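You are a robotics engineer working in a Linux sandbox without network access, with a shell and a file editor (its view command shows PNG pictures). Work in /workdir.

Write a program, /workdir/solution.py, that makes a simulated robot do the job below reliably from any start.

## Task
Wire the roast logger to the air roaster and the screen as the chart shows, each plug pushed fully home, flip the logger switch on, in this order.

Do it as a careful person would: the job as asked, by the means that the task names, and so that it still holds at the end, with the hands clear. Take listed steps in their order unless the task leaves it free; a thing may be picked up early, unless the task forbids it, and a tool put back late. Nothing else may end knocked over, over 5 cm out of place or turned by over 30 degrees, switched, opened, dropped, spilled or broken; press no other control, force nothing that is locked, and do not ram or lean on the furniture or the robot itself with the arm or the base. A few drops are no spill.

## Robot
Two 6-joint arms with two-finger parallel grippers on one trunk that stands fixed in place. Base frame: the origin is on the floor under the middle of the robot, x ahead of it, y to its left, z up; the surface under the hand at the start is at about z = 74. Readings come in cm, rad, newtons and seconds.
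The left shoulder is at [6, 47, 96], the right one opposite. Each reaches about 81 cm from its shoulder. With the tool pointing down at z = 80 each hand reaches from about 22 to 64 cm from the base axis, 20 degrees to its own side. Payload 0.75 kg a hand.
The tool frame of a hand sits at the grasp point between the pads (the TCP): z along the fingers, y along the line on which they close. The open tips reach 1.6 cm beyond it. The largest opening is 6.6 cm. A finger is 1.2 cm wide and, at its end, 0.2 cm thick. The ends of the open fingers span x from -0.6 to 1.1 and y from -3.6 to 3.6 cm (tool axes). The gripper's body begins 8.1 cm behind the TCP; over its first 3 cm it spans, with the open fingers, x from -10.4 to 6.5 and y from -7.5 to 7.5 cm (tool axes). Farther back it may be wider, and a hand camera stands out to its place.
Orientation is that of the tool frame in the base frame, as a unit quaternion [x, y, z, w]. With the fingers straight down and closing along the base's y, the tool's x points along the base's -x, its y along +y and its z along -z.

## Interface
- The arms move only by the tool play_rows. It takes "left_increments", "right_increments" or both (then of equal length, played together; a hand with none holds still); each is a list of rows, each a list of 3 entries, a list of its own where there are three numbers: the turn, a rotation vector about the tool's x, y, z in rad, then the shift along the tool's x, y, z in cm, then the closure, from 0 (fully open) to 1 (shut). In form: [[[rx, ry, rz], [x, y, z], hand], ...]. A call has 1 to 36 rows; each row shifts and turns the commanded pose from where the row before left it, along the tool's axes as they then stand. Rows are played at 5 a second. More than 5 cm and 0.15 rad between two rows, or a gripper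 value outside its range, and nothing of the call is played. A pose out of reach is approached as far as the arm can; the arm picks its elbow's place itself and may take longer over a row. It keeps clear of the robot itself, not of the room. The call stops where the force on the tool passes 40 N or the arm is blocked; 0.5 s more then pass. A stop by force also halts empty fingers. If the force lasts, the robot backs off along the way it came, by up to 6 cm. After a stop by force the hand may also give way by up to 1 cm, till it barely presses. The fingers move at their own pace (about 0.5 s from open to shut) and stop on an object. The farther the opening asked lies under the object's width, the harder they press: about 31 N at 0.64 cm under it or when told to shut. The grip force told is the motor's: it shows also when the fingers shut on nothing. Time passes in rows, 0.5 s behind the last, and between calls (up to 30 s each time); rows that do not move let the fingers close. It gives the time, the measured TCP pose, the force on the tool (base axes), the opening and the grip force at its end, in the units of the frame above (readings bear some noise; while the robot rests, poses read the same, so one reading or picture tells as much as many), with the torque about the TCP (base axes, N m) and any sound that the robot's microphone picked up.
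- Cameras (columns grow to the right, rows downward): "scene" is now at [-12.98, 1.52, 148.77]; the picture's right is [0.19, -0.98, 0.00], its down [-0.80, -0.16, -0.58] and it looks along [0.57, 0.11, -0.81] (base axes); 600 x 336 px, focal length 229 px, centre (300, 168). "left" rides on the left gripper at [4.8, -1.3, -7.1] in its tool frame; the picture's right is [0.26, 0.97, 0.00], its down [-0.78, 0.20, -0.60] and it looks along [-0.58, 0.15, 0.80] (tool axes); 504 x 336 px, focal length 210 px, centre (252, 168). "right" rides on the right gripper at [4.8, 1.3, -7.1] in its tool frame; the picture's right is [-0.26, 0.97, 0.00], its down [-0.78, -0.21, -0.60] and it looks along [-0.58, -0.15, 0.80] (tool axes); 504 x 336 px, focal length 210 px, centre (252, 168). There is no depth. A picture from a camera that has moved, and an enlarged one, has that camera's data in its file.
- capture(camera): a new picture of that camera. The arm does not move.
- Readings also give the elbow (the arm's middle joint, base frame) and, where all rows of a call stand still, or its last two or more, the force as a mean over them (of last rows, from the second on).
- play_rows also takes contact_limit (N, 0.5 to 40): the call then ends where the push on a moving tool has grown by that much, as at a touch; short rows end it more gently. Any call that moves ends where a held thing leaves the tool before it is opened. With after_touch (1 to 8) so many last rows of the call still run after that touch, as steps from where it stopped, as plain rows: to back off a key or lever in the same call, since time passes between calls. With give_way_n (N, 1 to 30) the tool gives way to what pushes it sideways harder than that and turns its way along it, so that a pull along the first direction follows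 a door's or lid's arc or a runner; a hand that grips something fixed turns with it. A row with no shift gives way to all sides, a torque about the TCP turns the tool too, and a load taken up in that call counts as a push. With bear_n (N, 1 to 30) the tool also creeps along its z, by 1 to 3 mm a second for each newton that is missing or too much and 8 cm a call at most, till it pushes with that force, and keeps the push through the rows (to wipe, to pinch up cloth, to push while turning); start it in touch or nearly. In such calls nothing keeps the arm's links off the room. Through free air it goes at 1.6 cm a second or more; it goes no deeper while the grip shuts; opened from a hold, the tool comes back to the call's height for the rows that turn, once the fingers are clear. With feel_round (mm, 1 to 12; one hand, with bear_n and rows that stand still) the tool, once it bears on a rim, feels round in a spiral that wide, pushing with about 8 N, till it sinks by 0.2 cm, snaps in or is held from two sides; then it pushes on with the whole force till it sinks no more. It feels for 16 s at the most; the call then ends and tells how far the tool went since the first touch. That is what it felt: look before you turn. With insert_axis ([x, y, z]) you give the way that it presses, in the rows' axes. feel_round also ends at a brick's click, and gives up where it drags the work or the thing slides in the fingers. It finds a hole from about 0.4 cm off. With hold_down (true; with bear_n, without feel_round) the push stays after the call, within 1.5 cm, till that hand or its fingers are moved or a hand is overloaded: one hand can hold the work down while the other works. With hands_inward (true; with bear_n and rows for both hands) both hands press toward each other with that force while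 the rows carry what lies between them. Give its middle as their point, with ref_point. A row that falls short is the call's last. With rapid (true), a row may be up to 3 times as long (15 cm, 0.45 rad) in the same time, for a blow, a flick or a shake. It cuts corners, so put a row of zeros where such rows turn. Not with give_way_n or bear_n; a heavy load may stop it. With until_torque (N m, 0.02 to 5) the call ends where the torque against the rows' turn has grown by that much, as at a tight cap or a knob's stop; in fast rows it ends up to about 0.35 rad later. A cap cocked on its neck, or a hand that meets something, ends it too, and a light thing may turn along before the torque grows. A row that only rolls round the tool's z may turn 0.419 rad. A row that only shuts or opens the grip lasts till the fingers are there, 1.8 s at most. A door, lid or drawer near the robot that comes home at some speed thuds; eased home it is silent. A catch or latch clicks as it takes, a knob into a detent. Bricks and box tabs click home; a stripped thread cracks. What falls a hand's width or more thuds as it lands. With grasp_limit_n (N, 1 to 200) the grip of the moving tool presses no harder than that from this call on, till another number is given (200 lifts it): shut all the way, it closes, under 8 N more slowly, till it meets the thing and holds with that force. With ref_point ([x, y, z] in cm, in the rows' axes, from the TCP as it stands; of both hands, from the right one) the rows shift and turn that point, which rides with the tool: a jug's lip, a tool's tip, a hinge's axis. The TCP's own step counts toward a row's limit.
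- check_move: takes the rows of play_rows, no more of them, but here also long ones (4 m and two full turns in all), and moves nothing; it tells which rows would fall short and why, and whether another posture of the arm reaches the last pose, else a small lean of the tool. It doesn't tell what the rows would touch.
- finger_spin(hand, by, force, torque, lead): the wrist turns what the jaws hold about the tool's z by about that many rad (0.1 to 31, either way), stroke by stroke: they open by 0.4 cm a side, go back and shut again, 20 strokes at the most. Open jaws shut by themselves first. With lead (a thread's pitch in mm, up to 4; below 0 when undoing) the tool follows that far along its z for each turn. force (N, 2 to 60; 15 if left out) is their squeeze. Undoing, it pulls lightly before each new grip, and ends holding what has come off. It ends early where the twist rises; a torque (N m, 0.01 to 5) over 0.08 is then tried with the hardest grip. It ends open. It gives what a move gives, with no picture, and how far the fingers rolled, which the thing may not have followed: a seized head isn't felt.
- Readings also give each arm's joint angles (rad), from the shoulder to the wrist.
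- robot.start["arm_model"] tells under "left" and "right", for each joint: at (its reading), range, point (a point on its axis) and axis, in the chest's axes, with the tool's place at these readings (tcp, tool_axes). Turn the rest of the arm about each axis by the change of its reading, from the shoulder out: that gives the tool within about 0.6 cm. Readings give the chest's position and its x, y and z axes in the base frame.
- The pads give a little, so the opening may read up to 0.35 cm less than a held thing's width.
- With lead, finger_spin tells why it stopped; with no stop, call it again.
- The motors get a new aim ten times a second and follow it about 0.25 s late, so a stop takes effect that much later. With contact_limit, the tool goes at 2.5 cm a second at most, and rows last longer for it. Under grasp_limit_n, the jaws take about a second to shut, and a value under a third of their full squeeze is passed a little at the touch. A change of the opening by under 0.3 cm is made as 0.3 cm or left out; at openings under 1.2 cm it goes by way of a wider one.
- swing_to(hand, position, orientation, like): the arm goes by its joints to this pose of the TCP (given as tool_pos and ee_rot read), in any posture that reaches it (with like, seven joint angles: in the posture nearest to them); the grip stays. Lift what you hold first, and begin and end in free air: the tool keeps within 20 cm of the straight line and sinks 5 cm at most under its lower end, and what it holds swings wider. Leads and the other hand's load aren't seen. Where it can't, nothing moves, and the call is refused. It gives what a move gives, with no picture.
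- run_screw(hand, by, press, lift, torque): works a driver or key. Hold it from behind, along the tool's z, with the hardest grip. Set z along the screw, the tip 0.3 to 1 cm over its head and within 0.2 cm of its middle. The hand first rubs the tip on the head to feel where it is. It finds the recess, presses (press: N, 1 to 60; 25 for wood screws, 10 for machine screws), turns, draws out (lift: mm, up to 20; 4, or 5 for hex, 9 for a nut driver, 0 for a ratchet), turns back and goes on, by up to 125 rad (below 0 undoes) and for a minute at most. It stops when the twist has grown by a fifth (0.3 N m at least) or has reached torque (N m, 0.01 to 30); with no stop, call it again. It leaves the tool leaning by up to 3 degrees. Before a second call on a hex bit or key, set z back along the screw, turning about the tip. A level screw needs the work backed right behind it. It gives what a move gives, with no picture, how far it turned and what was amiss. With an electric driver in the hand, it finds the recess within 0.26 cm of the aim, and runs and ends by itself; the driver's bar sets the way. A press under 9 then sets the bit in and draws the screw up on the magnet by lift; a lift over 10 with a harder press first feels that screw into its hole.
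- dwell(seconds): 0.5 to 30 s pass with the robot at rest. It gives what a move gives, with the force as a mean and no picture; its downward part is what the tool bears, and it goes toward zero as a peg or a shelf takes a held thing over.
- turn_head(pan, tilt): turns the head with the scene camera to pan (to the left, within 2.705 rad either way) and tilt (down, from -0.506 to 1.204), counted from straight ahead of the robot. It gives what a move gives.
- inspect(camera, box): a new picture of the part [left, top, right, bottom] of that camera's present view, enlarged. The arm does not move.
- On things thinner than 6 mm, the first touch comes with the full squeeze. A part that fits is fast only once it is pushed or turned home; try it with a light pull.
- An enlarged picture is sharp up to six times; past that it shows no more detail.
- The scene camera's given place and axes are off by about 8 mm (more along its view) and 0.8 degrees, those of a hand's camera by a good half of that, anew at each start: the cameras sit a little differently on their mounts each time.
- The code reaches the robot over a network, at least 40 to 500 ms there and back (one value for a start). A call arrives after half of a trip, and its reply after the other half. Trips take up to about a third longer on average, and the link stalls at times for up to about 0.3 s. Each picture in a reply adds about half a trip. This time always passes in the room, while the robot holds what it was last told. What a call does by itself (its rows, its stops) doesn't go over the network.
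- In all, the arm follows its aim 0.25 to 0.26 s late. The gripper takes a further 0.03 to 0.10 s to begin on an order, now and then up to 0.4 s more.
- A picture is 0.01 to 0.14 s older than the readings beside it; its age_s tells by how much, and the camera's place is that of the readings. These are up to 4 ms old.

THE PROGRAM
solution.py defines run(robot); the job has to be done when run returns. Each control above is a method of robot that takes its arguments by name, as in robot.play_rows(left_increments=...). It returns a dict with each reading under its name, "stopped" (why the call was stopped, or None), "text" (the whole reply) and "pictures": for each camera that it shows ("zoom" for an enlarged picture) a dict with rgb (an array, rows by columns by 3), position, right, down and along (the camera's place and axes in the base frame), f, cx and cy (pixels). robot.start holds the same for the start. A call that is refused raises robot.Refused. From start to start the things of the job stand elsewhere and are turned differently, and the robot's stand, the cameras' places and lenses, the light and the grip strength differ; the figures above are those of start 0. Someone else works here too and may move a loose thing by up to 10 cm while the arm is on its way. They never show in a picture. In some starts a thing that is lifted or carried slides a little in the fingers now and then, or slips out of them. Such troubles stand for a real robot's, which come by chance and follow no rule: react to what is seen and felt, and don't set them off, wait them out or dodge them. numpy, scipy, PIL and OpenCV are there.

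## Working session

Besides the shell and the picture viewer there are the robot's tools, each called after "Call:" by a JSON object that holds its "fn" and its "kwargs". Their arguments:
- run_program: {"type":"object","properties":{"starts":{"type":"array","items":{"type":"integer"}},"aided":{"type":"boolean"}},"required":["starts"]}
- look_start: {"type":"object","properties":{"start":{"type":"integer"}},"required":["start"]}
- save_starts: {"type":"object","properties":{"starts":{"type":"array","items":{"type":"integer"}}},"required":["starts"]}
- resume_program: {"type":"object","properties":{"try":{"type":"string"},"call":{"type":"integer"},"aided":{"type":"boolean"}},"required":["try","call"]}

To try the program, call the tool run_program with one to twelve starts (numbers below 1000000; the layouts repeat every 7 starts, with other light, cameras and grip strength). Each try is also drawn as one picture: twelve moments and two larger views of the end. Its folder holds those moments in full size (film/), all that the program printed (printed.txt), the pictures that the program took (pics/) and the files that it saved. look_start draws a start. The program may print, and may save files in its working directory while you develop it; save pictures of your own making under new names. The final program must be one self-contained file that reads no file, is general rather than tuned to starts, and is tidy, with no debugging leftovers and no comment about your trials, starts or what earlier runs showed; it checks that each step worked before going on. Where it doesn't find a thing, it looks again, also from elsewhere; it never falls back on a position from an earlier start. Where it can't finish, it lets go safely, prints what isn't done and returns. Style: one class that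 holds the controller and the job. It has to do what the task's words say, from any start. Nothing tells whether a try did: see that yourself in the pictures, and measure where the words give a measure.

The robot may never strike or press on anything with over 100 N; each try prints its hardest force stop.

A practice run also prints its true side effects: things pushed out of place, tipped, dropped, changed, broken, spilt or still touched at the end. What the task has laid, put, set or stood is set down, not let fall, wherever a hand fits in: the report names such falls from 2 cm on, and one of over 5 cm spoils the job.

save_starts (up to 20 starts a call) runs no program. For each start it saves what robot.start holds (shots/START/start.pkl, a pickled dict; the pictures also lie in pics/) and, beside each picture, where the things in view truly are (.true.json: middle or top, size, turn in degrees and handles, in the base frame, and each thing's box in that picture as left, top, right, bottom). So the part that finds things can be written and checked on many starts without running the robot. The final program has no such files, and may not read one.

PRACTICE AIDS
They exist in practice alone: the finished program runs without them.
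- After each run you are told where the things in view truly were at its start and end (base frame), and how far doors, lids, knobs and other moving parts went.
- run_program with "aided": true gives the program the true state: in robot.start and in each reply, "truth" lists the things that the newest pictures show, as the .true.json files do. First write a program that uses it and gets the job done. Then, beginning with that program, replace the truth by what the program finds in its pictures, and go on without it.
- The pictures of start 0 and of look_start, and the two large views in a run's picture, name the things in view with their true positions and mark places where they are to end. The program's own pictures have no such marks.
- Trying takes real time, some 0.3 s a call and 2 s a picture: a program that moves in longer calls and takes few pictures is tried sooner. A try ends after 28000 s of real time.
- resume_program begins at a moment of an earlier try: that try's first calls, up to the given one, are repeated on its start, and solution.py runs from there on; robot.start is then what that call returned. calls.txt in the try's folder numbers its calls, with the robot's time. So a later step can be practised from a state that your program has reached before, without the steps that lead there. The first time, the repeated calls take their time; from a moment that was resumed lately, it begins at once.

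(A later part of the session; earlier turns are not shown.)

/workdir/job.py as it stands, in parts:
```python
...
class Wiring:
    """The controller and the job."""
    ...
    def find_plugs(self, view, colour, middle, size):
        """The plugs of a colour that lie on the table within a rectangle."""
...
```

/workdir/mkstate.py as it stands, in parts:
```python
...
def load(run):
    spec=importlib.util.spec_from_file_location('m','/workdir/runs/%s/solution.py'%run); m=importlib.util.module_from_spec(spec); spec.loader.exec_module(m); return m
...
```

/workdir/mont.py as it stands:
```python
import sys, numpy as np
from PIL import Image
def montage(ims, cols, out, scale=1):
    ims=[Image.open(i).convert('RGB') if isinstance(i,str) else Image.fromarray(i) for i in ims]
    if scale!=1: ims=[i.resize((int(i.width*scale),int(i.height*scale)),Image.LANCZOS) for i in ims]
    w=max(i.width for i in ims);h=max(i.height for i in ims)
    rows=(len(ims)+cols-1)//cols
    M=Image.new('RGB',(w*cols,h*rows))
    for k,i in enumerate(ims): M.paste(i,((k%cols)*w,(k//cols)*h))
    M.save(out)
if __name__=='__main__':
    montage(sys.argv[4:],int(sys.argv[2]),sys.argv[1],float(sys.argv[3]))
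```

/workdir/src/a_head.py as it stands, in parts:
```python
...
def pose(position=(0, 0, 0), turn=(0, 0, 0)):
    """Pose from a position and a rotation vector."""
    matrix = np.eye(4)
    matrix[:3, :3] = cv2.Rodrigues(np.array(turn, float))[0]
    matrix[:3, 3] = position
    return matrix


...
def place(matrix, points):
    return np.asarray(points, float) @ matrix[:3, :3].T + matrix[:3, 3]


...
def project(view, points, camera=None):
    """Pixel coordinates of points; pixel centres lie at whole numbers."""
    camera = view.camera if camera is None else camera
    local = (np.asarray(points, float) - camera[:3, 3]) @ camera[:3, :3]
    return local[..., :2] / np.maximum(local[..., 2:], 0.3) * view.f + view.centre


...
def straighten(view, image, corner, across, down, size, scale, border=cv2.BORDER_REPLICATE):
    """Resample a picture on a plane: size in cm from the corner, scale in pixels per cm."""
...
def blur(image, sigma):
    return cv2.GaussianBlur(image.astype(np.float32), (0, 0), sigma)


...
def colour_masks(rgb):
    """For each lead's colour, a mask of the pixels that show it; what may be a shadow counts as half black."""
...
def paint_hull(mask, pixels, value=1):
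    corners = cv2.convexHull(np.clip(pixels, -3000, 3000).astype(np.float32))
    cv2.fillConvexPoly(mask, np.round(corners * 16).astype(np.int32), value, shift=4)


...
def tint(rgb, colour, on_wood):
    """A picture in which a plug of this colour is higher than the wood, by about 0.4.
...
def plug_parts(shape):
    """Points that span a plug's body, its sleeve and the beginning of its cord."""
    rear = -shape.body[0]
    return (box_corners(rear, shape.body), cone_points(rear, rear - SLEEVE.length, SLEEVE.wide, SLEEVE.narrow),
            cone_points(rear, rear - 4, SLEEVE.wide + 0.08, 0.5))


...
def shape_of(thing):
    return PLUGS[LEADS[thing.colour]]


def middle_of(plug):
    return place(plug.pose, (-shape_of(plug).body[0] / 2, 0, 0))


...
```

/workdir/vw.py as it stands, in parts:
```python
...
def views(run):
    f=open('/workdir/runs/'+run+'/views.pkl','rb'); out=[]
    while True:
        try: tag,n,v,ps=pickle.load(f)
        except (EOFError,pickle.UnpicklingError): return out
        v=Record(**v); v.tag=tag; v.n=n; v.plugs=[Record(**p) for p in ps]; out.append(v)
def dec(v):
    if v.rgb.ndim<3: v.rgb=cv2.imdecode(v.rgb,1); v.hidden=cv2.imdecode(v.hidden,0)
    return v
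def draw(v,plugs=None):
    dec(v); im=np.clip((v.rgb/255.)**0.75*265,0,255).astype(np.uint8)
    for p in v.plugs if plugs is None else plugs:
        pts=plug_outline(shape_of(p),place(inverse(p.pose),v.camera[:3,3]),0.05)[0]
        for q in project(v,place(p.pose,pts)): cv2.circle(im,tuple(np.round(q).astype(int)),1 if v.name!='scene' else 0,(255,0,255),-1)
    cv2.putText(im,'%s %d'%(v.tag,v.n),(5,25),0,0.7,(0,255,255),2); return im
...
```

```bash
cd /workdir && cat src/e_take.py
```

```text
    # ------------------------------------------------------------------------------ taking a plug

    def comfort(self, hand, tool, margin=0.0):
        """How easily an arm brings the tool to a pose and draws it back; below 0 it cannot.

        The gripper has to stay before the fronts, or a little behind them above the cases, by a margin."""
        points = place(tool, gripper_hull())
        room = np.where(points[:, 2] < self.table + CASE_HEIGHT + 0.5, 0.0, np.where(points[:, 1] > 0, 6.0, 5.0))
        mouths = np.array(sorted(self.socket_pose(socket)[1::-1, 3].tolist() for socket in self.sockets))
        if (points[:, 0] + margin > np.interp(points[:, 1], *mouths.T) + room).any():
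            return -1.0
        plugged = [place(self.socket_pose(socket), (-2.2, 0, 0)) for socket in self.sockets if socket.done]
        if tool[2, 3] < self.table + 3.5 and any((np.abs(points - plug) < (2.4, 1.4, 0.9)).all(axis=1).any() for plug in plugged):
            return -1.0
        return min(self.ease(hand, tool), self.ease(hand, tool @ pose((0, 0, -7))))

    def direct_way(self, plug, socket):
        """The hand and grip that suit best to take a plug and put it in a socket, and the plug's pose there.

        A jack is round, so it may go in rolled toward the hand's own side, which lengthens the reach."""
        ways = [Record(hand=hand, grip=grip_on(plug, LEAN + more), roll=pose(turn=(-SIDE[hand] * roll, 0, 0)),
                       pinch=False, cost=0.3 * abs(more) + 0.05 * roll)
                for hand in HANDS for more in (0.0, 0.13, -0.13, 0.24, -0.24)
                for roll in ((0.0, 0.4, 0.7) if socket.kind == "jack" else (0.0,))]
        for way in ways:
            way.ease = self.comfort(way.hand, self.socket_pose(socket) @ way.roll @ way.grip)
            if way.ease > 0:
                way.ease = min(way.ease, self.comfort(way.hand, self.resting(plug) @ way.grip))
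        return max(ways, key=lambda way: min(way.ease, 0.18) - way.cost * (way.ease > 0) + (way.ease > 0))

    def steer(self, hand, *goals):
        """Go in short steps through some poses of the tool."""
        for goal in goals:
            if not self.nudge(hand, goal @ inverse(self.tool(hand))):
                raise Trouble(f"the {hand} hand was stopped on its way down")

    def look_closer(self, hand, plug):
        """Find a loose plug again with the hand's camera, along with any cord that runs over it."""
        view = self.look(hand, middle_of(plug), 2)
        near = self.find_plugs(view, plug.colour, middle_of(plug), (10, 10))
        self.note("hover", view=view, plugs=near)
        for other in near:
            if alike(plug, other):
                return other, cord_over(view, other, 0.2 - shape_of(other).body[0])
        self.doubted.append(plug)
        self.seen_close = near
        raise Trouble(f"the {plug.colour} plug is not where it was seen")

    def reach_for(self, plug, way, opening):
        """Bring the open fingers round a plug by sight; gives the plug, and how far to draw it back.

        The fingers go down shut and open just above the plug, so that no cord gets between them. Where
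        a cord runs across the plug, they come in low from behind and push that cord ahead of them."""
        def stance(offset):
            return self.resting(plug) @ pose(offset) @ way.grip

        hand, away = way.hand, -way.grip[:3, 2]
        self.closure[hand] = 0.95
        self.travel(hand, stance(13 * away), stance(8 * away))
        plug, crossing = self.look_closer(hand, plug)
        shut, wide, last, back = [3.8 * away, 2.1 * away], [], [0.9 * away], 3.5
        if crossing and crossing > 0.55 and away[0] < -0.15 and not way.pinch and self.comfort(hand, stance((-4, 0, 1))) > 0:
            shut, wide, last, back = [(-4, 0, 4.5), (-2.2, 0, 1.35)], [(-1.6, 0, 1.0), (-0.3, 0, 0.8)], [(0, 0, 0.35)], 6.5
        self.steer(hand, *map(stance, shut))
        self.set_opening(hand, opening)
        self.steer(hand, *map(stance, wide))
        view = self.look(hand, middle_of(plug), 3)
        closer = self.fit_loose_plug(view, plug.colour, self.resting(plug), (0.3, 0.15, 0.08))
        self.note("near", view=view, plugs=[closer], crossing=str(crossing), back=back, share=closer.share, p=closer.pose[:3, 3], r=Rotation.from_matrix(closer.pose[:3, :3]).as_euler("ZYX"))
        if closer.share > 0.55:
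            plug = closer
        elif moved := [other for other in self.find_plugs(view, plug.colour, middle_of(plug), (8, 8)) if alike(plug, other)]:
            plug, last = moved[0], [2.1 * away, 0.9 * away]
        self.steer(hand, *map(stance, last), stance((0, 0, 0)))
        self.note("miss", d=(inverse(stance((0, 0, 0))) @ self.tool(hand))[:3, 3])
        self.doubted, self.seen_close = [], []
        return plug, back

    def lift(self, back):
        """Lift what is held; it is drawn back first, so that it hooks no cord."""
        hand, behind = self.held.hand, -level((0, 0, 0), yaw_of(self.held.rest))[:3, 0]
        here = self.tool(hand)
        path = [shifted(here, behind * far + (0, 0, up)) for far, up in ((1, 0.9), (back, 1.6), (back, 6))]
        if self.comfort(hand, path[1]) < 0:
            path = [here @ pose((0, 0, -2.5)), shifted(here, (-1.5, 0, 6))]
        path[-1][0, 3] = min(path[-1][0, 3], self.row_of_fronts - 10)
        self.travel(hand, *path, stride=2.0)
        self.note("lifted", f=np.array(self.now[hand + "_force"]), width=self.now[hand + "_width"])
        self.check_hold()
        if self.now[hand + "_force"][2] < -13:
            raise Trouble(f"the {self.held.colour} plug is caught on a cord")

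    def take(self, plug, way, clearance):
        """Take a loose plug so that it sits square in the fingers, with no other cord on it."""
        plug, back = self.reach_for(plug, way, shape_of(plug).body[1] + 2 * clearance)
        self.shut_on(way.hand, plug, way.grip, self.resting(plug))
        self.lift(back)
        if cord_over(*self.measure_hold(), -2.4):
            raise Trouble(f"the {plug.colour} plug is caught on a cord")

    def take_roughly(self, plug, way, clearance):
        """Take a loose plug, or its cord, just well enough to lay it elsewhere."""
        plug, back = self.reach_for(plug, way, way.span + 2 * clearance)
        width = self.set_opening(way.hand, 0)
        self.note("shut", width=width)
        if not 0.1 < width < (1.0 if way.pinch else np.hypot(*shape_of(plug).body[1:])):
            raise Trouble(f"the fingers did not close on the {plug.colour} lead alone")
        self.held = Record(hand=way.hand, colour=plug.colour, grip=way.squared, rest=self.resting(plug), least=0.08)
        self.lift(back)

    def shut_on(self, hand, plug, grip, rest):
        """Close the fingers on a plug, which sets it square between them; rest is where it may be laid down."""
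        width = self.set_opening(hand, 0)
        self.note("shut", width=width)
        if abs(width + 0.1 - shape_of(plug).body[1]) > 0.15:
            raise Trouble(f"the fingers did not close on the {plug.colour} plug alone")
        seat = inverse(self.tool(hand)) @ plug.pose
        across = np.array([0, np.sign(seat[1, 1]), 0])
        along = seat[:3, 0] * (1, 0, 1) / np.hypot(seat[0, 0], seat[2, 0])
        seat[:3] = np.column_stack([along, across, np.cross(along, across), seat[:3, 3] * (1, 0, 1)])
        self.held = Record(hand=hand, colour=plug.colour, grip=grip, rest=rest, least=0.8, seat=seat, seen=False, sure=False)

    def check_hold(self):
        if self.held and self.now[self.held.hand + "_width"] < self.held.least:
            colour, self.held = self.held.colour, None
            raise Trouble(f"the {colour} plug slipped out of the fingers")

    def measure_hold(self):
        """See how the plug sits in the fingers, since it may slide there; gives the picture and the plug in it."""
        self.check_hold()
        held = self.held
        view = self.look(held.hand, place(self.tool(held.hand) @ held.seat, (-0.3, 0, 0)), 2.3)
        guess = view.camera @ inverse(self.camera_in_tool(held.hand)) @ held.seat
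        plug = self.fit_held_plug(view, held.colour, guess)
        # The distance from the camera shows only in the outline's size, so small changes of it are not trusted.
        shift = plug.pose[:3, 3] - guess[:3, 3]
        ray = guess[:3, 3] - view.camera[:3, 3]
        along = shift @ ray / np.linalg.norm(ray)
        across = np.sqrt(max(0.0, shift @ shift - along ** 2))
        change = inverse(guess) @ plug.pose
        slid = across > 0.08 or abs(along) > 0.35 or np.linalg.norm(turn_of(change)) > 0.07
        self.note("hold", view=view, plugs=[plug], share=plug.share, merit=plug.merit, along=along, across=across, r=turn_of(change), slid=slid)
        held.sure = plug.share > 0.45
        if (plug.share > 0.8 or plug.merit > 1.4) and (slid or not held.seen):
            held.seat, held.seen = held.seat @ change, True
        return view, plug

    def let_go(self, hand):
        """Open a little, and draw the fingers back and up."""
        self.set_opening(hand, min(FULL_OPENING, self.now[hand + "_width"] + 1.0))
        self.held = None
        here = self.tool(hand)
        self.command(hand, [self.as_read(hand, shifted(here, shift)) for shift in ((-0.5, 0, 2.5), (-2, 0, 7))], 1.5)

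    def lay_down(self, spot):
        """Lay the held plug on the table at a pose."""
        hand, tool = self.held.hand, spot @ self.held.grip
        self.travel(hand, *(shifted(tool, (-back, 0, up)) for back, up in ((2, 6.5), (0, 2))), stride=2.5)
        for up in (0.7, 0.1):
            self.nudge(hand, shifted(tool, (0, 0, up)) @ inverse(self.tool(hand)))
        self.let_go(hand)

    def free_spots(self, plug, middle, yaws):
        """Poses about some y of the table at which a plug may be laid, the freest of cords first."""
        shape, scale, near, right = shape_of(plug), 5, self.row_of_fronts - 30, middle - 30
        view = self.look("scene", (self.row_of_fronts - 15, middle, self.table), 3.5)
        value = view.rgb.max(axis=2)
        taken = np.float32(np.any([*view.masks.values(), value < 0.62 * np.median(value)], axis=0))
        plan = straighten(view, taken, (near, right, self.table + 0.3), (1, 0, 0), (0, 1, 0), (30, 60), scale)
        room = ndimage.distance_transform_edt(blur(plan, 1) < 0.3) / scale
        length, width = shape.body[:2]
        outline = [(x, 0, 0) for x in (1.2, -length - 1.2)]
        outline += [(x, side * width / 2, 0) for x in np.linspace(0, -length, 4) for side in (-1, 0, 1)]
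        outline += [(-length / 2, side * (width / 2 + 0.7), 0) for side in (-1, 1)]
        spots = []
        for back, y, yaw in product(np.arange(7, 21), np.arange(-14, 15), yaws):
            spot = level((self.row_of_fronts - back, middle + y, self.table + shape.body[2] / 2), yaw)
            columns, rows = ((place(spot, outline)[:, :2] - (near, right)) * scale).astype(int).T
            spots.append((min(room[rows, columns].min(), 2.0) - 0.04 * abs(y) - 0.04 * abs(back - 13) - 0.3 * abs(yaw), spot))
        return [spot for _, spot in sorted(spots, key=lambda spot: -spot[0])]

    def ways_to_shift(self, plug, stubborn):
        """The ways in which a hand can take a plug or its cord to lay it elsewhere, the best first.

        A stubborn plug is rather taken by its cord."""
        ways = []
        for hand, lean, turn, pinch in product(HANDS, (LEAN, 0.65, 0.2, 0.0), (0.0, np.pi), (False, True)):
            for skew in (0.0, 0.45, -0.45, 0.85, -0.85)[:5 if pinch else 3]:
                grip, squared = ((pinch_behind if pinch else grip_on)(plug, lean, turn + more) for more in (skew, 0))
                span = 1.6 if pinch else (shape_of(plug).body[1] + 1.2 * abs(np.sin(skew))) / np.cos(skew)
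                ways.append(Record(hand=hand, grip=grip, squared=squared, pinch=pinch, span=span,
                                   ease=self.comfort(hand, self.resting(plug) @ grip),
                                   cost=0.1 * abs(lean - LEAN) + 0.03 * turn + 0.25 * abs(skew) + 0.3 * (pinch != stubborn)))
        return sorted((way for way in ways if way.ease > 0), key=lambda way: way.cost - min(way.ease, 0.15))

    def shift(self, plug, spots, suits, clearance=0.5, stubborn=False):
        """Lay a plug at the first of some spots that suits and that a hand can manage; tell if there was one."""
        def able(way, spot):
            tool = spot @ way.squared
            return abs(yaw_of(tool @ pointing((0, 0, 0)))) < 1.7 and self.comfort(way.hand, tool) > 0.08

        ways = self.ways_to_shift(plug, stubborn)
        for spot, way in ((spot, way) for first in (0, 6) for spot in spots[:120] for way in ways[first:first + 6]):
            if able(way, spot) and suits(spot):
                self.note("pass", hand=way.hand, pinch=way.pinch, span=way.span, spot=spot[:3, 3], yaw=yaw_of(spot), lean=np.arcsin(np.hypot(*way.grip[:2, 2])))
                self.take_roughly(plug, way, clearance)
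                self.lay_down(spot)
                return True
        return False

    def pass_on(self, plug, socket, clearance, stubborn):
        """Lay a plug where the hand that serves its socket can take it, or at least nearer to that;
        one that faces the robot may first have to be laid crosswise."""
        def ready(spot):
            swing = np.clip((spot[1, 3] - here) / 25, -0.75, 0.75)  # the cord turns the plug once it is let go
            return all(self.direct_way(Record(colour=plug.colour, pose=spot @ level((0, 0, 0), turn)), socket).ease > 0.05
                       for turn in (swing, 0))

        here, there, yaw = plug.pose[1, 3], self.socket_pose(socket)[1, 3], yaw_of(plug.pose)
        middle = np.clip(here, there - 10, there + 10) if here * there > 0 else 0.0
        halfway = (middle, [np.copysign(np.pi / 2, yaw)]) if abs(yaw) > 1.7 else (middle / 2, FORWARD)
        if not (self.shift(plug, self.free_spots(plug, middle, FORWARD), ready, clearance, stubborn)
                or self.shift(plug, self.free_spots(plug, *halfway), np.any, clearance, stubborn)):
            raise Trouble(f"no hand can take the {plug.colour} plug where it lies")
```

```bash
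cd /workdir && cat src/f_insert.py src/g_switch.py src/y_note.py; cat x_cls.py x_job.py build.sh t43.py
```

```text
    # ------------------------------------------------------------------------------ plugging in

    def sight(self, socket):
        """What takes the tool's pose as reckoned to its pose as the camera shows it against the socket."""
        view, _ = self.measure_hold()
        shape, plug = shape_of(self.held), self.tool(self.held.hand) @ self.held.seat
        for part in plug_parts(shape) + (box_corners(0, shape.nose),):
            paint_hull(view.hidden, project(view, place(plug, part)))
        reckoned = view.camera
        self.register(view, socket.front, learn=False, least=1)
        return view.camera @ inverse(reckoned)

    def held_pose(self, correction=np.eye(4)):
        return correction @ self.tool(self.held.hand) @ self.held.seat

    def home_of(self, socket):
        """The pose of the plug that goes into a socket, once it is home."""
        return self.socket_pose(socket) @ socket.way.roll

    def carry_to(self, socket):
        """Bring the held plug in front of its socket."""
        hand, mouth = self.held.hand, self.home_of(socket) @ pose((-shape_of(socket).nose[0], 0, 0))
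        askew = np.linalg.norm(turn_of(self.held.seat @ self.held.grip)) > 0.45
        if askew or not self.held.sure or self.comfort(hand, self.home_of(socket) @ inverse(self.held.seat), -0.6) < -0.15:
            raise Trouble(f"the {socket.colour} plug sits askew in the fingers")
        self.travel(hand, *(shifted(mouth @ pose((-gap, 0, 0)), (0, 0, up)) @ inverse(self.held.seat)
                            for gap, up in ((6, 4), (4, 1), (2.7, 0))))

    def enter(self, socket, aside):
        """Steer the held plug's tip into the socket by sight, with a light push; tell if it went in."""
        hand, home, nose = self.held.hand, self.home_of(socket), shape_of(socket).nose[0]
        mouth = shifted(home @ pose((-nose, 0, 0)), (0, *aside))
        for gap in (1.4, 0.7, 0.35, 0.25, 0.15, -0.6):
            plug = self.held_pose(self.sight(socket))
            tip = place(inverse(mouth) @ plug, (nose, 0, 0)) - (nose, 0, 0)
            self.note("line", tip=tip, r=turn_of(inverse(home) @ plug))
            if gap < 0.3 and np.linalg.norm(tip[1:]) < 0.1:
                gap = -0.6
            self.held.lag = self.lag(hand, home[:3, 0])
            moved = self.nudge(hand, mouth @ pose((-gap, 0, 0)) @ inverse(plug), 0.4)
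            self.check_hold()
            if not moved:
                raise Trouble(f"the {hand} hand was stopped in front of the socket")
            if gap < 0:
                break
        self.note("entered", p=(inverse(home) @ self.held_pose())[:3, 3])
        self.heard = ""
        for force in (7, 13):
            self.push(socket, force, 1.5 * ROCKING)
            depth = nose if self.snapped(socket) else self.depth_by_sight(socket)
            if not 0.12 < depth < 0.4:
                break
        return depth > 0.4

    def grip_in_socket(self, socket, gap, backs):
        """Grip a plug that sits in its socket, a little deeper than the table allows."""
        way, plug = socket.way, Record(colour=socket.colour, pose=self.home_of(socket) @ pose((-gap, 0, 0)))
        self.held = None
        self.set_opening(way.hand, shape_of(plug).body[1] + 0.9)
        self.steer(way.hand, *(plug.pose @ pose((-0.1, 0, -0.15)) @ way.grip @ pose((0, 0, -back)) for back in backs))
        lag = self.lag(way.hand, plug.pose[:3, 0])
        self.shut_on(way.hand, plug, way.grip, shifted(plug.pose @ inverse(way.roll), (-9, 0, shape_of(plug).body[2] / 2 - SOCKET_HEIGHT)))
        self.held.lag = lag

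    def depth_by_sight(self, socket):
        """How deep the held plug's tip is in the socket; 0 if the plug is not in line with it."""
        offset = inverse(self.home_of(socket)) @ self.held_pose(self.sight(socket))
        nose = shape_of(socket).nose[0]
        tip = place(offset, (nose, 0, 0))
        self.note("gap", p=offset[:3, 3], tip=tip, r=turn_of(offset), sure=self.held.sure)
        square = np.linalg.norm(tip[1:]) < 0.3 and np.linalg.norm(turn_of(offset)[1:]) < 0.13
        return tip[0] if square and tip[0] < nose + 0.4 else 0.0

    def snapped(self, socket):
        return bool("snap" in self.heard and (inverse(self.home_of(socket)) @ self.held_pose())[0, 3] > -0.6)

    def push(self, socket, force, sideways):
        """Push the held plug toward its home, with one side force after another."""
        hand, home = self.held.hand, self.home_of(socket)
        self.press(hand, self.held_pose()[:3, 3], [home[:3, :3] @ (force, *side) for side in sideways], self.held.lag)
        self.note("pushed", force=force, heard=self.heard, p=(inverse(home) @ self.held_pose())[:3, 3], f=np.array(self.now[hand + "_force"]), why=str(self.now["stopped"])[28:70])
        self.check_hold()

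    def push_home(self, socket):
        """Push the held plug on till it snaps home, then let go; tell if it stayed in the socket.

        Side forces jam a plug, and friction hides them, so it is rocked while the push grows."""
        hand = self.held.hand
        for attempt, forces in enumerate(((11, 16, 20, 23, 26), (20, 24, 28), (20, 26, 32))):
            if attempt:
                self.grip_in_socket(socket, gap, (1.5, 0.5, 0))
            for force in forces:
                if self.snapped(socket):
                    break
                self.push(socket, force, min(4, force / 4) * ROCKING)
            self.push(socket, min(force, 16), 2.5 * ROCKING)
            self.push(socket, 0, [(0, 0)])
            if self.snapped(socket):
                break
            gap = shape_of(socket).nose[0] - self.depth_by_sight(socket)
            if gap > 0.8:
                return False
        socket.done = self.snapped(socket) or bool(gap < 0.08)
        self.let_go(hand)
        if not socket.done:
            raise Trouble(f"the {socket.colour} plug does not go home")
        return True

    def plug_in(self, socket):
        """Put the held plug in its socket; where its tip keeps meeting the rim, try a little aside."""
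        asides = (0, -0.12), (0.12, 0), (-0.12, 0), (0, 0.12)
        for aside in ((0, 0), (0, 0), asides[socket.tries % len(asides)]):
            self.carry_to(socket)
            if self.enter(socket, aside) and self.push_home(socket):
                return
            self.back_off()
            self.measure_hold()
        raise Trouble(f"the {socket.colour} plug does not enter its socket")

    def back_off(self):
        """Draw the held plug back from the sockets, to where it shows against the table."""
        here = self.tool(self.held.hand)
        self.travel(self.held.hand, shifted(here, (-3, 0, 0.3)), shifted(here, (-9, 0, 3)), stride=1.5)
        self.held.seen = False

    def push_again(self, socket):
        """Push home a plug that was left part way in."""
        way = socket.way
        self.closure[way.hand] = 1 - (shape_of(socket).body[1] + 0.9) / FULL_OPENING
        tool = self.home_of(socket) @ pose((-socket.ajar, 0, 0)) @ way.grip
        self.travel(way.hand, *(tool @ pose((0, 0, -back)) for back in (12, 6)))
        self.grip_in_socket(socket, socket.ajar, (3, 1, 0))
        self.heard = ""
        if not self.push_home(socket):
            self.back_off()
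            self.measure_hold()
            self.plug_in(socket)
        socket.ajar = None

    def inspect_sockets(self):
        """See from the head which sockets hold a plug, and whether any has come loose."""
        for hand in HANDS:
            self.park(hand)
        for front in self.fronts:
            view = self.look("scene", place(front.pose, (0, 0, 0)), 6)
            for socket in self.sockets:
                if socket.front is not front or not socket.way:
                    continue
                upright = front.pose @ pose(turn=(0, np.pi / 2, 0))
                home = level(on_plane(front.view, socket.pixel, upright), yaw_of(front.pose))
                bare = front_picture(front.view, whiteness(front.view.rgb), home, 1.1, 0.8, (2.2, 1.6), 20)
                now = front_picture(view, whiteness(view.rgb), home, 1.3, 1.0, (2.6, 2.0), 20)
                plug = max((self.fit_plug(view, socket.colour, home @ pose((-gap, 0, 0)) @ socket.way.roll,
                                          (0.6, 0.1, 0.02, 0.02, 0.01, 0.05), (0.3, 0.15, 0.1))
                            for gap in (0.1, 0.6, 1.1)), key=lambda plug: plug.share)
                gap = -(inverse(home) @ plug.pose)[0, 3]
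                self.note("inspect", view=view, plugs=[plug], colour=socket.colour, like=similarity(now, bare).max(), share=plug.share, gap=gap)
                if similarity(now, bare).max() > 0.7:
                    socket.done, socket.ajar = False, None
                elif not socket.done or (plug.share > 0.6 and gap > 0.35):
                    socket.done, socket.ajar = False, float(np.clip(gap, 0.2, 1.2))

    # ------------------------------------------------------------------------------ the switch

    def find_rocker(self, logger):
        """The middle of the red rocker on the logger, and where its far edge shows, in the logger's frame."""
        front, scale, half = self.front_pose(logger), 20, logger.lefts[0] + 4
        top = front @ pose((0, 0, ROCKER_HEIGHT - SOCKET_HEIGHT))
        for zoom in (6, 4):
            view = self.look("scene", place(top, (4, 0, 0)), zoom)
            red = np.float32(view.masks["red"])
            plan = straighten(view, red, place(top, (0, -half, 0)), top[:3, 0], top[:3, 1], (10, 2 * half), scale)
            for blob in blobs(opened(plan > 0.5, scale), 4 * scale ** 2):
                far = np.median(blob.mask.shape[1] - blob.mask[blob.mask.any(axis=1), ::-1].argmax(axis=1)) / scale
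                self.note("rocker", view=view, centre=blob.centre / scale, box=blob.box / scale, far=far)
                return Record(pose=top @ pose((*(blob.centre / scale - (0, half)), 0)), far=far)
        raise Trouble("the logger's switch was not found")

    def switch_on(self):
        """Press the rocker's raised far end, which is marked ON, and see that it has gone down."""
        for hand in HANDS:
            self.park(hand)
        logger = max(self.fronts, key=lambda front: len(front.kinds))
        rocker = self.find_rocker(logger)
        heel = np.array([0.748, 0, 1.6])
        for ahead in (1.3, 1.6, 1.0):
            tool = rocker.pose @ pointing((ahead, 0, 0.3), 0, LEAN) @ pose(-heel)
            hand = max(HANDS, key=lambda hand: self.ease(hand, tool))
            self.closure[hand] = 1.0
            self.travel(hand, shifted(tool, (-8, 0, 10)), shifted(tool, (0, 0, 4)))
            for up in (2.0, 0.7, 0.0):
                self.nudge(hand, shifted(tool, (0, 0, up)) @ inverse(self.tool(hand)))
            self.heard = ""
            for force in (6, 14, 28):
                self.bear(hand, np.array([0, 0, -1.0]), force)
                self.note("press", force=force, at=(inverse(rocker.pose) @ self.tool(hand) @ pose(heel))[:3, 3], heard=self.heard)
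                if self.heard:
                    break
            self.travel(hand, shifted(self.tool(hand), (0, 0, 6)), stride=1.5)
            self.park(hand)
            if self.find_rocker(logger).far < rocker.far - 0.25:
                self.switched_on = True
                return
        raise Trouble("the switch did not move")

    def note(self, *args, **kwargs):
        pass

class Enough(BaseException): pass
class X(Dev):
    troubles = 0; limit = 9
    def hook(s, tag, kw):
        if 'view' in kw and tag != 'register':
            v = kw['view']; d = dict(vars(v), rgb=cv2.imencode('.jpg', v.rgb, [1, 92])[1], hidden=cv2.imencode('.png', v.hidden)[1]); d.pop('masks')
            pickle.dump((tag, s.robot.n, d, [vars(p) for p in kw.get('plugs', [])]), s.vf); s.vf.flush()
        if tag in ('move', 'pushed', 'trouble') and 'truth' in s.now:
            s.log('  truth', ' | '.join('%s %.1f,%.1f,%.1f y%d t%d' % (t['name'][:3], *t['centre'], (t['yaw'] + 270) % 360 - 180, t['tilt']) for t in s.now['truth'] if 'plug' in t['name']))
        if tag == 'trouble':
            s.troubles += 1
            if s.troubles >= s.limit: raise Enough()
    def ask(s, control, **kw):
        r = Wiring.ask(s, control, **kw)
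        if r.get('stopped') and 'bear_n' not in kw: s.log('STOP', r['stopped'])
        if r.get('heard'): s.log('HEARD', r['heard'])
        return r
def run(robot):
    w = X(Recorder(robot)); w.vf = open('views.pkl', 'wb')
    try: w.do_job()
    except Enough: print('enough')
    except Exception: print(traceback.format_exc()[-900:])
#!/bin/bash
# usage: build.sh files...
cd /workdir; cat src/[a-y]_*.py > job.py; cat job.py dev.py "$@" > solution.py; python3 -m py_compile solution.py
from vw import *
import glob
w=Wiring.__new__(Wiring); vars(w).update(pickle.load(open('w18.pkl','rb')))
for d in sorted(glob.glob('runs/0[23][0-9]_start*')):
    run=d[5:]; s=int(run.split('start')[1])
    if run<'028' or s%7 not in(1,4,6): continue
    vs=[v for v in views(run) if v.tag=='survey'][:3]; out=[]
    for v in vs[1:]:
        dec(v); v.masks=colour_masks(v.rgb); ps=w.find_plugs(v,'blue',(37,-18),(30,30))
        if len(ps)<2: out.append('--'); continue
        px=[np.round(project(v,middle_of(p))).astype(int) for p in ps]
        t=tint(v.rgb,'blue',True)
        r=[]
        for th in (-0.25,-0.2,-0.15,-0.1,-0.05,0,0.05,0.1):
            m=np.uint8(t>th)*(v.masks['black']<0.6)
            for p in ps: paint_hull(m,project(v,place(p.pose,np.vstack(plug_parts(shape_of(p))[::2]))))
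            lab=cv2.connectedComponents(m)[1]; r.append(int(lab[px[0][1],px[0][0]]==lab[px[1][1],px[1][0]]))
        m=np.uint8(v.masks['blue'])
        for p in ps: paint_hull(m,project(v,place(p.pose,np.vstack(plug_parts(shape_of(p))[::2]))))
        lab=cv2.connectedComponents(m)[1]
        out.append('%s mask %d'%(''.join(map(str,r)),lab[px[0][1],px[0][0]]==lab[px[1][1],px[1][0]]))
    print(run,s%7,out)
```

```bash
cd /workdir && cat vw.py sv.py dev.py; ls runs | tail -30; ls shots
```

```text
import pickle, numpy as np, cv2, sys
from job import *
from mont import montage
def views(run):
    f=open('/workdir/runs/'+run+'/views.pkl','rb'); out=[]
    while True:
        try: tag,n,v,ps=pickle.load(f)
        except (EOFError,pickle.UnpicklingError): return out
        v=Record(**v); v.tag=tag; v.n=n; v.plugs=[Record(**p) for p in ps]; out.append(v)
def dec(v):
    if v.rgb.ndim<3: v.rgb=cv2.imdecode(v.rgb,1); v.hidden=cv2.imdecode(v.hidden,0)
    return v
def draw(v,plugs=None):
    dec(v); im=np.clip((v.rgb/255.)**0.75*265,0,255).astype(np.uint8)
    for p in v.plugs if plugs is None else plugs:
        pts=plug_outline(shape_of(p),place(inverse(p.pose),v.camera[:3,3]),0.05)[0]
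        for q in project(v,place(p.pose,pts)): cv2.circle(im,tuple(np.round(q).astype(int)),1 if v.name!='scene' else 0,(255,0,255),-1)
    cv2.putText(im,'%s %d'%(v.tag,v.n),(5,25),0,0.7,(0,255,255),2); return im
if __name__=='__main__':
    ims=[]
    for a in sys.argv[3:]:
        run,ns=a.split(':'); vs=views(run)
        for n in ns.split(','): ims.append(draw(min(vs,key=lambda v:abs(v.n-int(n)))))
    montage(ims,int(sys.argv[1]),'/workdir/v/a.png',float(sys.argv[2]))
"""usage: sv.py cols scale run:n1,n2 -> plan views stitched from the three survey pictures before each call"""
from vw import *
ims=[]
for a in sys.argv[3:]:
    run,ns=a.split(':'); vs=[v for v in views(run) if v.tag=='survey']
    for n in map(int,ns.split(',')):
        three=[v for v in vs if v.n<=n][-3:]; sc=8; parts=[]
        for v,(l,r) in zip(three,((48,17),(17,-17),(-17,-44))):
            dec(v); parts.append(straighten(v,v.rgb,(58,l,75),(0,-1,0),(-1,0,0),(l-r,32),sc))
        im=np.hstack(parts); im=np.clip((im/255.)**0.75*265,0,255).astype(np.uint8)
        cv2.putText(im,'%s %d'%(run[-2:],n),(5,245),0,0.7,(0,0,0),2); ims.append(im)
montage(ims,int(sys.argv[1]),'/workdir/v/a.png',float(sys.argv[2]))

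# ---- development harness
import pickle, time, traceback
class Recorder:
    def __init__(s, robot):
        s._r = robot; s.start = robot.start; s.Refused = robot.Refused
        s.f = open('rec.pkl', 'wb'); pickle.dump(robot.start, s.f); s.n = 0
    def __getattr__(s, name):
        def call(**kw):
            try: r = getattr(s._r, name)(**kw)
            except s._r.Refused as e:
                pickle.dump((name, kw, str(e)), s.f); s.f.flush(); raise
            s.n += 1
            q = dict(r)
            if q.get('pictures'):
                q['pictures'] = {k: dict(p, rgb=cv2.imencode('.png', np.ascontiguousarray(p['rgb']))[1]) for k, p in q['pictures'].items()}
            pickle.dump((name, kw, q), s.f); s.f.flush()
            return r
        return call
class Dev(Wiring):
    logf = None; quiet = False
    def log(s, *a):
        if s.logf is None: s.logf = open('log.txt', 'w')
        print('[%d %.0fs]' % (s.robot.n, s.now['time_s']), *a, file=s.logf, flush=True)
    def note(s, tag, **kw):
        with np.printoptions(precision=3, suppress=True, linewidth=250):
            s.log(tag, ' '.join('%s=%s' % (k, round(v, 3) if isinstance(v, float) else v) for k, v in kw.items()
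                  if isinstance(v, (int, float, str, np.integer, np.floating, bool, np.bool_)) or (isinstance(v, np.ndarray) and v.ndim == 1)))
        s.hook(tag, kw)
    def hook(s, tag, kw): pass
def resumed(cls, robot):
    import zlib, base64
    w = cls.__new__(cls); vars(w).update(pickle.loads(zlib.decompress(base64.b64decode(STATE))))
    w.robot = Recorder(robot); w.robot.n = STATE_N; w.now = robot.start; w.vf = open('views.pkl', 'wb'); return w
022_start18
022_start19
023_start17
024_start17
025_start17
026_start17
028_start18
029_start20
029_start21
029_start22
029_start23
029_start24
029_start25
029_start26
030_start27
030_start28
030_start29
030_start30
030_start31
030_start32
030_start33
030_start34
030_start35
030_start36
031_start39
031_start41
031_start43
031_start46
031_start48
031_start50
0
1
10
100
101
102
103
104
105
106
107
108
109
11
110
111
112
113
114
115
116
117
118
119
12
13
2
3
4
5
6
7
8
9
```

```bash
cd /workdir && cat > /tmp/e.py <<'E'
from vw import *
ims=[]
for run in ('031_start39','031_start41','031_start43','030_start27','030_start29','030_start32'):
    vs=[v for v in views(run) if v.tag=='survey'][:3]
    v=dec(vs[1]); im=draw(v,[]); 
    v2=dec(vs[2])
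    im=straighten(v,v.rgb,(52,4,74.3),(0,-1,0),(-1,0,0),(36,30),16)
    im2=straighten(v2,v2.rgb,(52,4,74.3),(0,-1,0),(-1,0,0),(36,30),16)
    im[:,330:]=im2[:,330:]
    cv2.putText(im,run,(5,25),0,0.7,(0,255,255),2)
    ims.append(im)
montage(ims,3,'/workdir/v/a.png',0.9)
E
python3 /tmp/e.py
```

```text
(no output)
```

View /workdir/v/a.png

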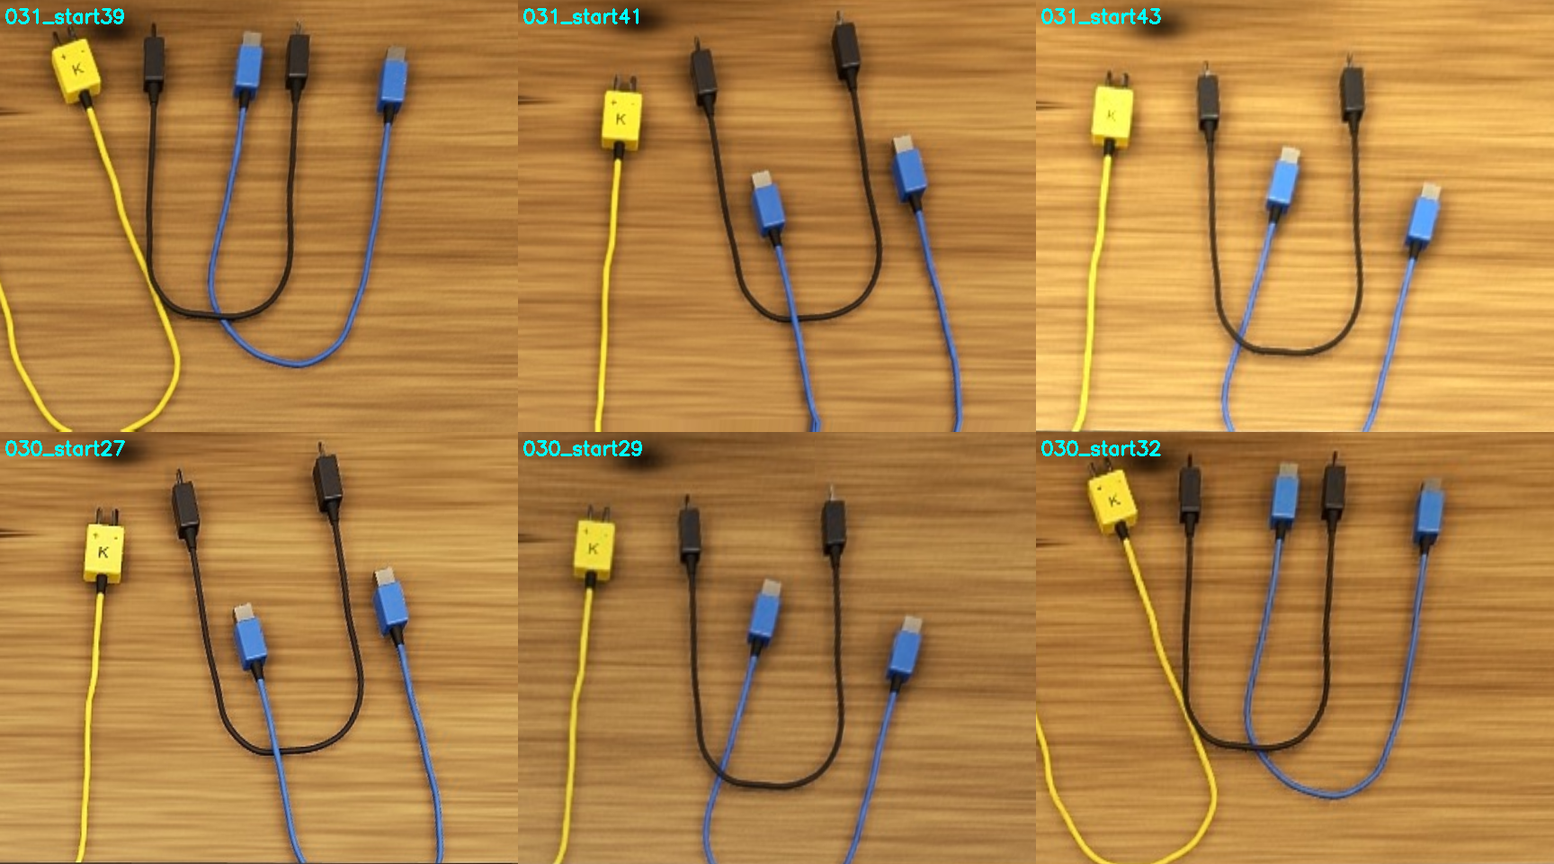

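```bash
cd /workdir && cat > t43.py <<'E'
from vw import *
import glob
w=Wiring.__new__(Wiring); vars(w).update(pickle.load(open('w18.pkl','rb')))
for d in sorted(glob.glob('runs/0[23][0-9]_start*')):
    run=d[5:]; s=int(run.split('start')[1])
    if run<'029' or s%7 not in(1,4,6): continue
    vs=[v for v in views(run) if v.tag=='survey'][:3]; out=[]
    for v in vs[1:]:
        dec(v); v.masks=colour_masks(v.rgb); ps=w.find_plugs(v,'blue',(37,-18),(30,30))
        if len(ps)<2: out.append('--'); continue
        px=[np.round(project(v,middle_of(p))).astype(int) for p in ps]
        t=tint(v.rgb,'blue',True)
        def conn(m):
            m=np.uint8(m)
            for p in ps: paint_hull(m,project(v,place(p.pose,np.vstack(plug_parts(shape_of(p))[::2]))))
            m[[0,-1]]=m[:,[0,-1]]=1
            lab=cv2.connectedComponents(m)[1]; return int(lab[px[0][1],px[0][0]]==lab[px[1][1],px[1][0]])
        r=[conn(t>th) for th in (-0.25,-0.2,-0.15,-0.1,-0.05,0,0.05,0.1,0.15,0.2)]
        b=blur(v.rgb,0.6)[...,2]; ref=np.median(b[v.masks['blue']])
        r2=[conn((t>-0.1)&(b>k*ref)) for k in (0.3,0.4,0.5,0.6,0.7,0.8)]
        out.append('%s %s mask %d'%(''.join(map(str,r)),''.join(map(str,r2)),conn(v.masks['blue'])))
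    print(run,s%7,out)
E
python3 t43.py
```

```text
029_start20 6 ['1110000000 000000 mask 0', '1110000000 000000 mask 0']
029_start22 1 ['1111111100 000000 mask 0', '1111111000 000000 mask 0']
029_start25 4 ['1111111100 100000 mask 0', '1111111000 100000 mask 0']
030_start27 6 ['1111111110 111111 mask 1', '1111111111 111111 mask 1']
030_start29 1 ['1111000000 100000 mask 0', '1111000000 100000 mask 0']
030_start32 4 ['1111100000 000000 mask 0', '1111000000 000000 mask 0']
030_start34 6 ['1110000000 000000 mask 0', '1110000000 000000 mask 0']
030_start36 1 ['1111110000 000000 mask 0', '1111111000 000000 mask 0']
031_start39 4 ['1111110000 000000 mask 0', '1111100000 000000 mask 0']
031_start41 6 ['1111111111 111111 mask 1', '1111111111 111111 mask 1']
031_start43 1 ['1110000000 000000 mask 0', '1110000000 000000 mask 0']
031_start46 4 ['1111100000 000000 mask 0', '1111110000 000000 mask 0']
031_start48 6 ['1111000000 100000 mask 0', '1111000000 100000 mask 0']
031_start50 1 ['1111000000 000000 mask 0', '1111000000 100000 mask 0']
```

```bash
cd /workdir && cat > /tmp/e.py <<'E'
from vw import *
ims=[]
for run in ('029_start20','030_start34','031_start48','031_start41','030_start27','031_start46'):
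    vs=[v for v in views(run) if v.tag=='survey'][:3]
    v=dec(vs[1]); 
    im=straighten(v,v.rgb,(42,-6,74.3),(0,-1,0),(-1,0,0),(18,18),28)
    cv2.putText(im,run,(5,25),0,0.7,(0,255,255),2)
    ims.append(im)
montage(ims,3,'/workdir/v/a.png',0.9)
E
python3 /tmp/e.py
```

```text
(no output)
```

View /workdir/v/a.png

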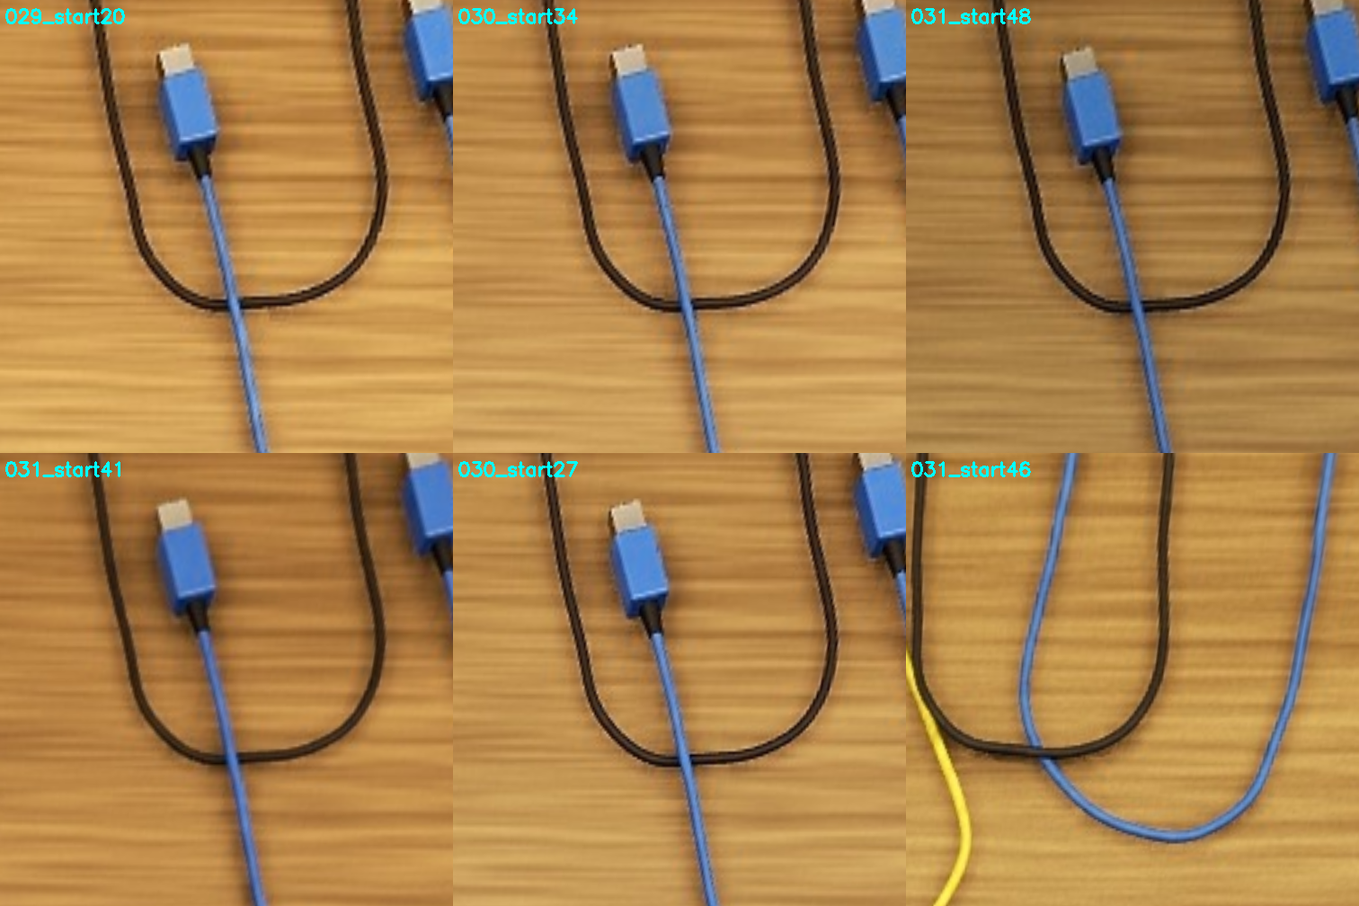

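```bash
cd /workdir && cat > /tmp/e.py <<'E'
from vw import *
w=Wiring.__new__(Wiring); vars(w).update(pickle.load(open('w18.pkl','rb')))
ims=[]
for run in ('029_start20','030_start34','031_start48','031_start41'):
    vs=[v for v in views(run) if v.tag=='survey'][:3]
    v=dec(vs[1]); v.masks=colour_masks(v.rgb); ps=w.find_plugs(v,'blue',(37,-18),(30,30))
    m=np.uint8(v.masks['blue'])
    for p in ps: paint_hull(m,project(v,place(p.pose,np.vstack(plug_parts(shape_of(p))[::2]))))
    print(len(ps),[p.pose[:3,3].round(1) for p in ps], v.rgb.shape)
    im=v.rgb.copy(); im[m>0]=(255,0,255); ims.append(im)
montage(ims,2,'/workdir/v/a.png',1.2)
E
python3 /tmp/e.py
```

```text
2 [array([ 41. , -22.8,  74.6]), array([ 38.6, -13.2,  74.6])] (336, 600, 3)
2 [array([ 41. , -22.9,  74.6]), array([ 38.6, -13.2,  74.6])] (336, 600, 3)
2 [array([ 40.9, -22.7,  74.6]), array([ 38.5, -13. ,  74.6])] (336, 600, 3)
2 [array([ 40.9, -22.8,  74.6]), array([ 38.5, -13.1,  74.5])] (336, 600, 3)
```

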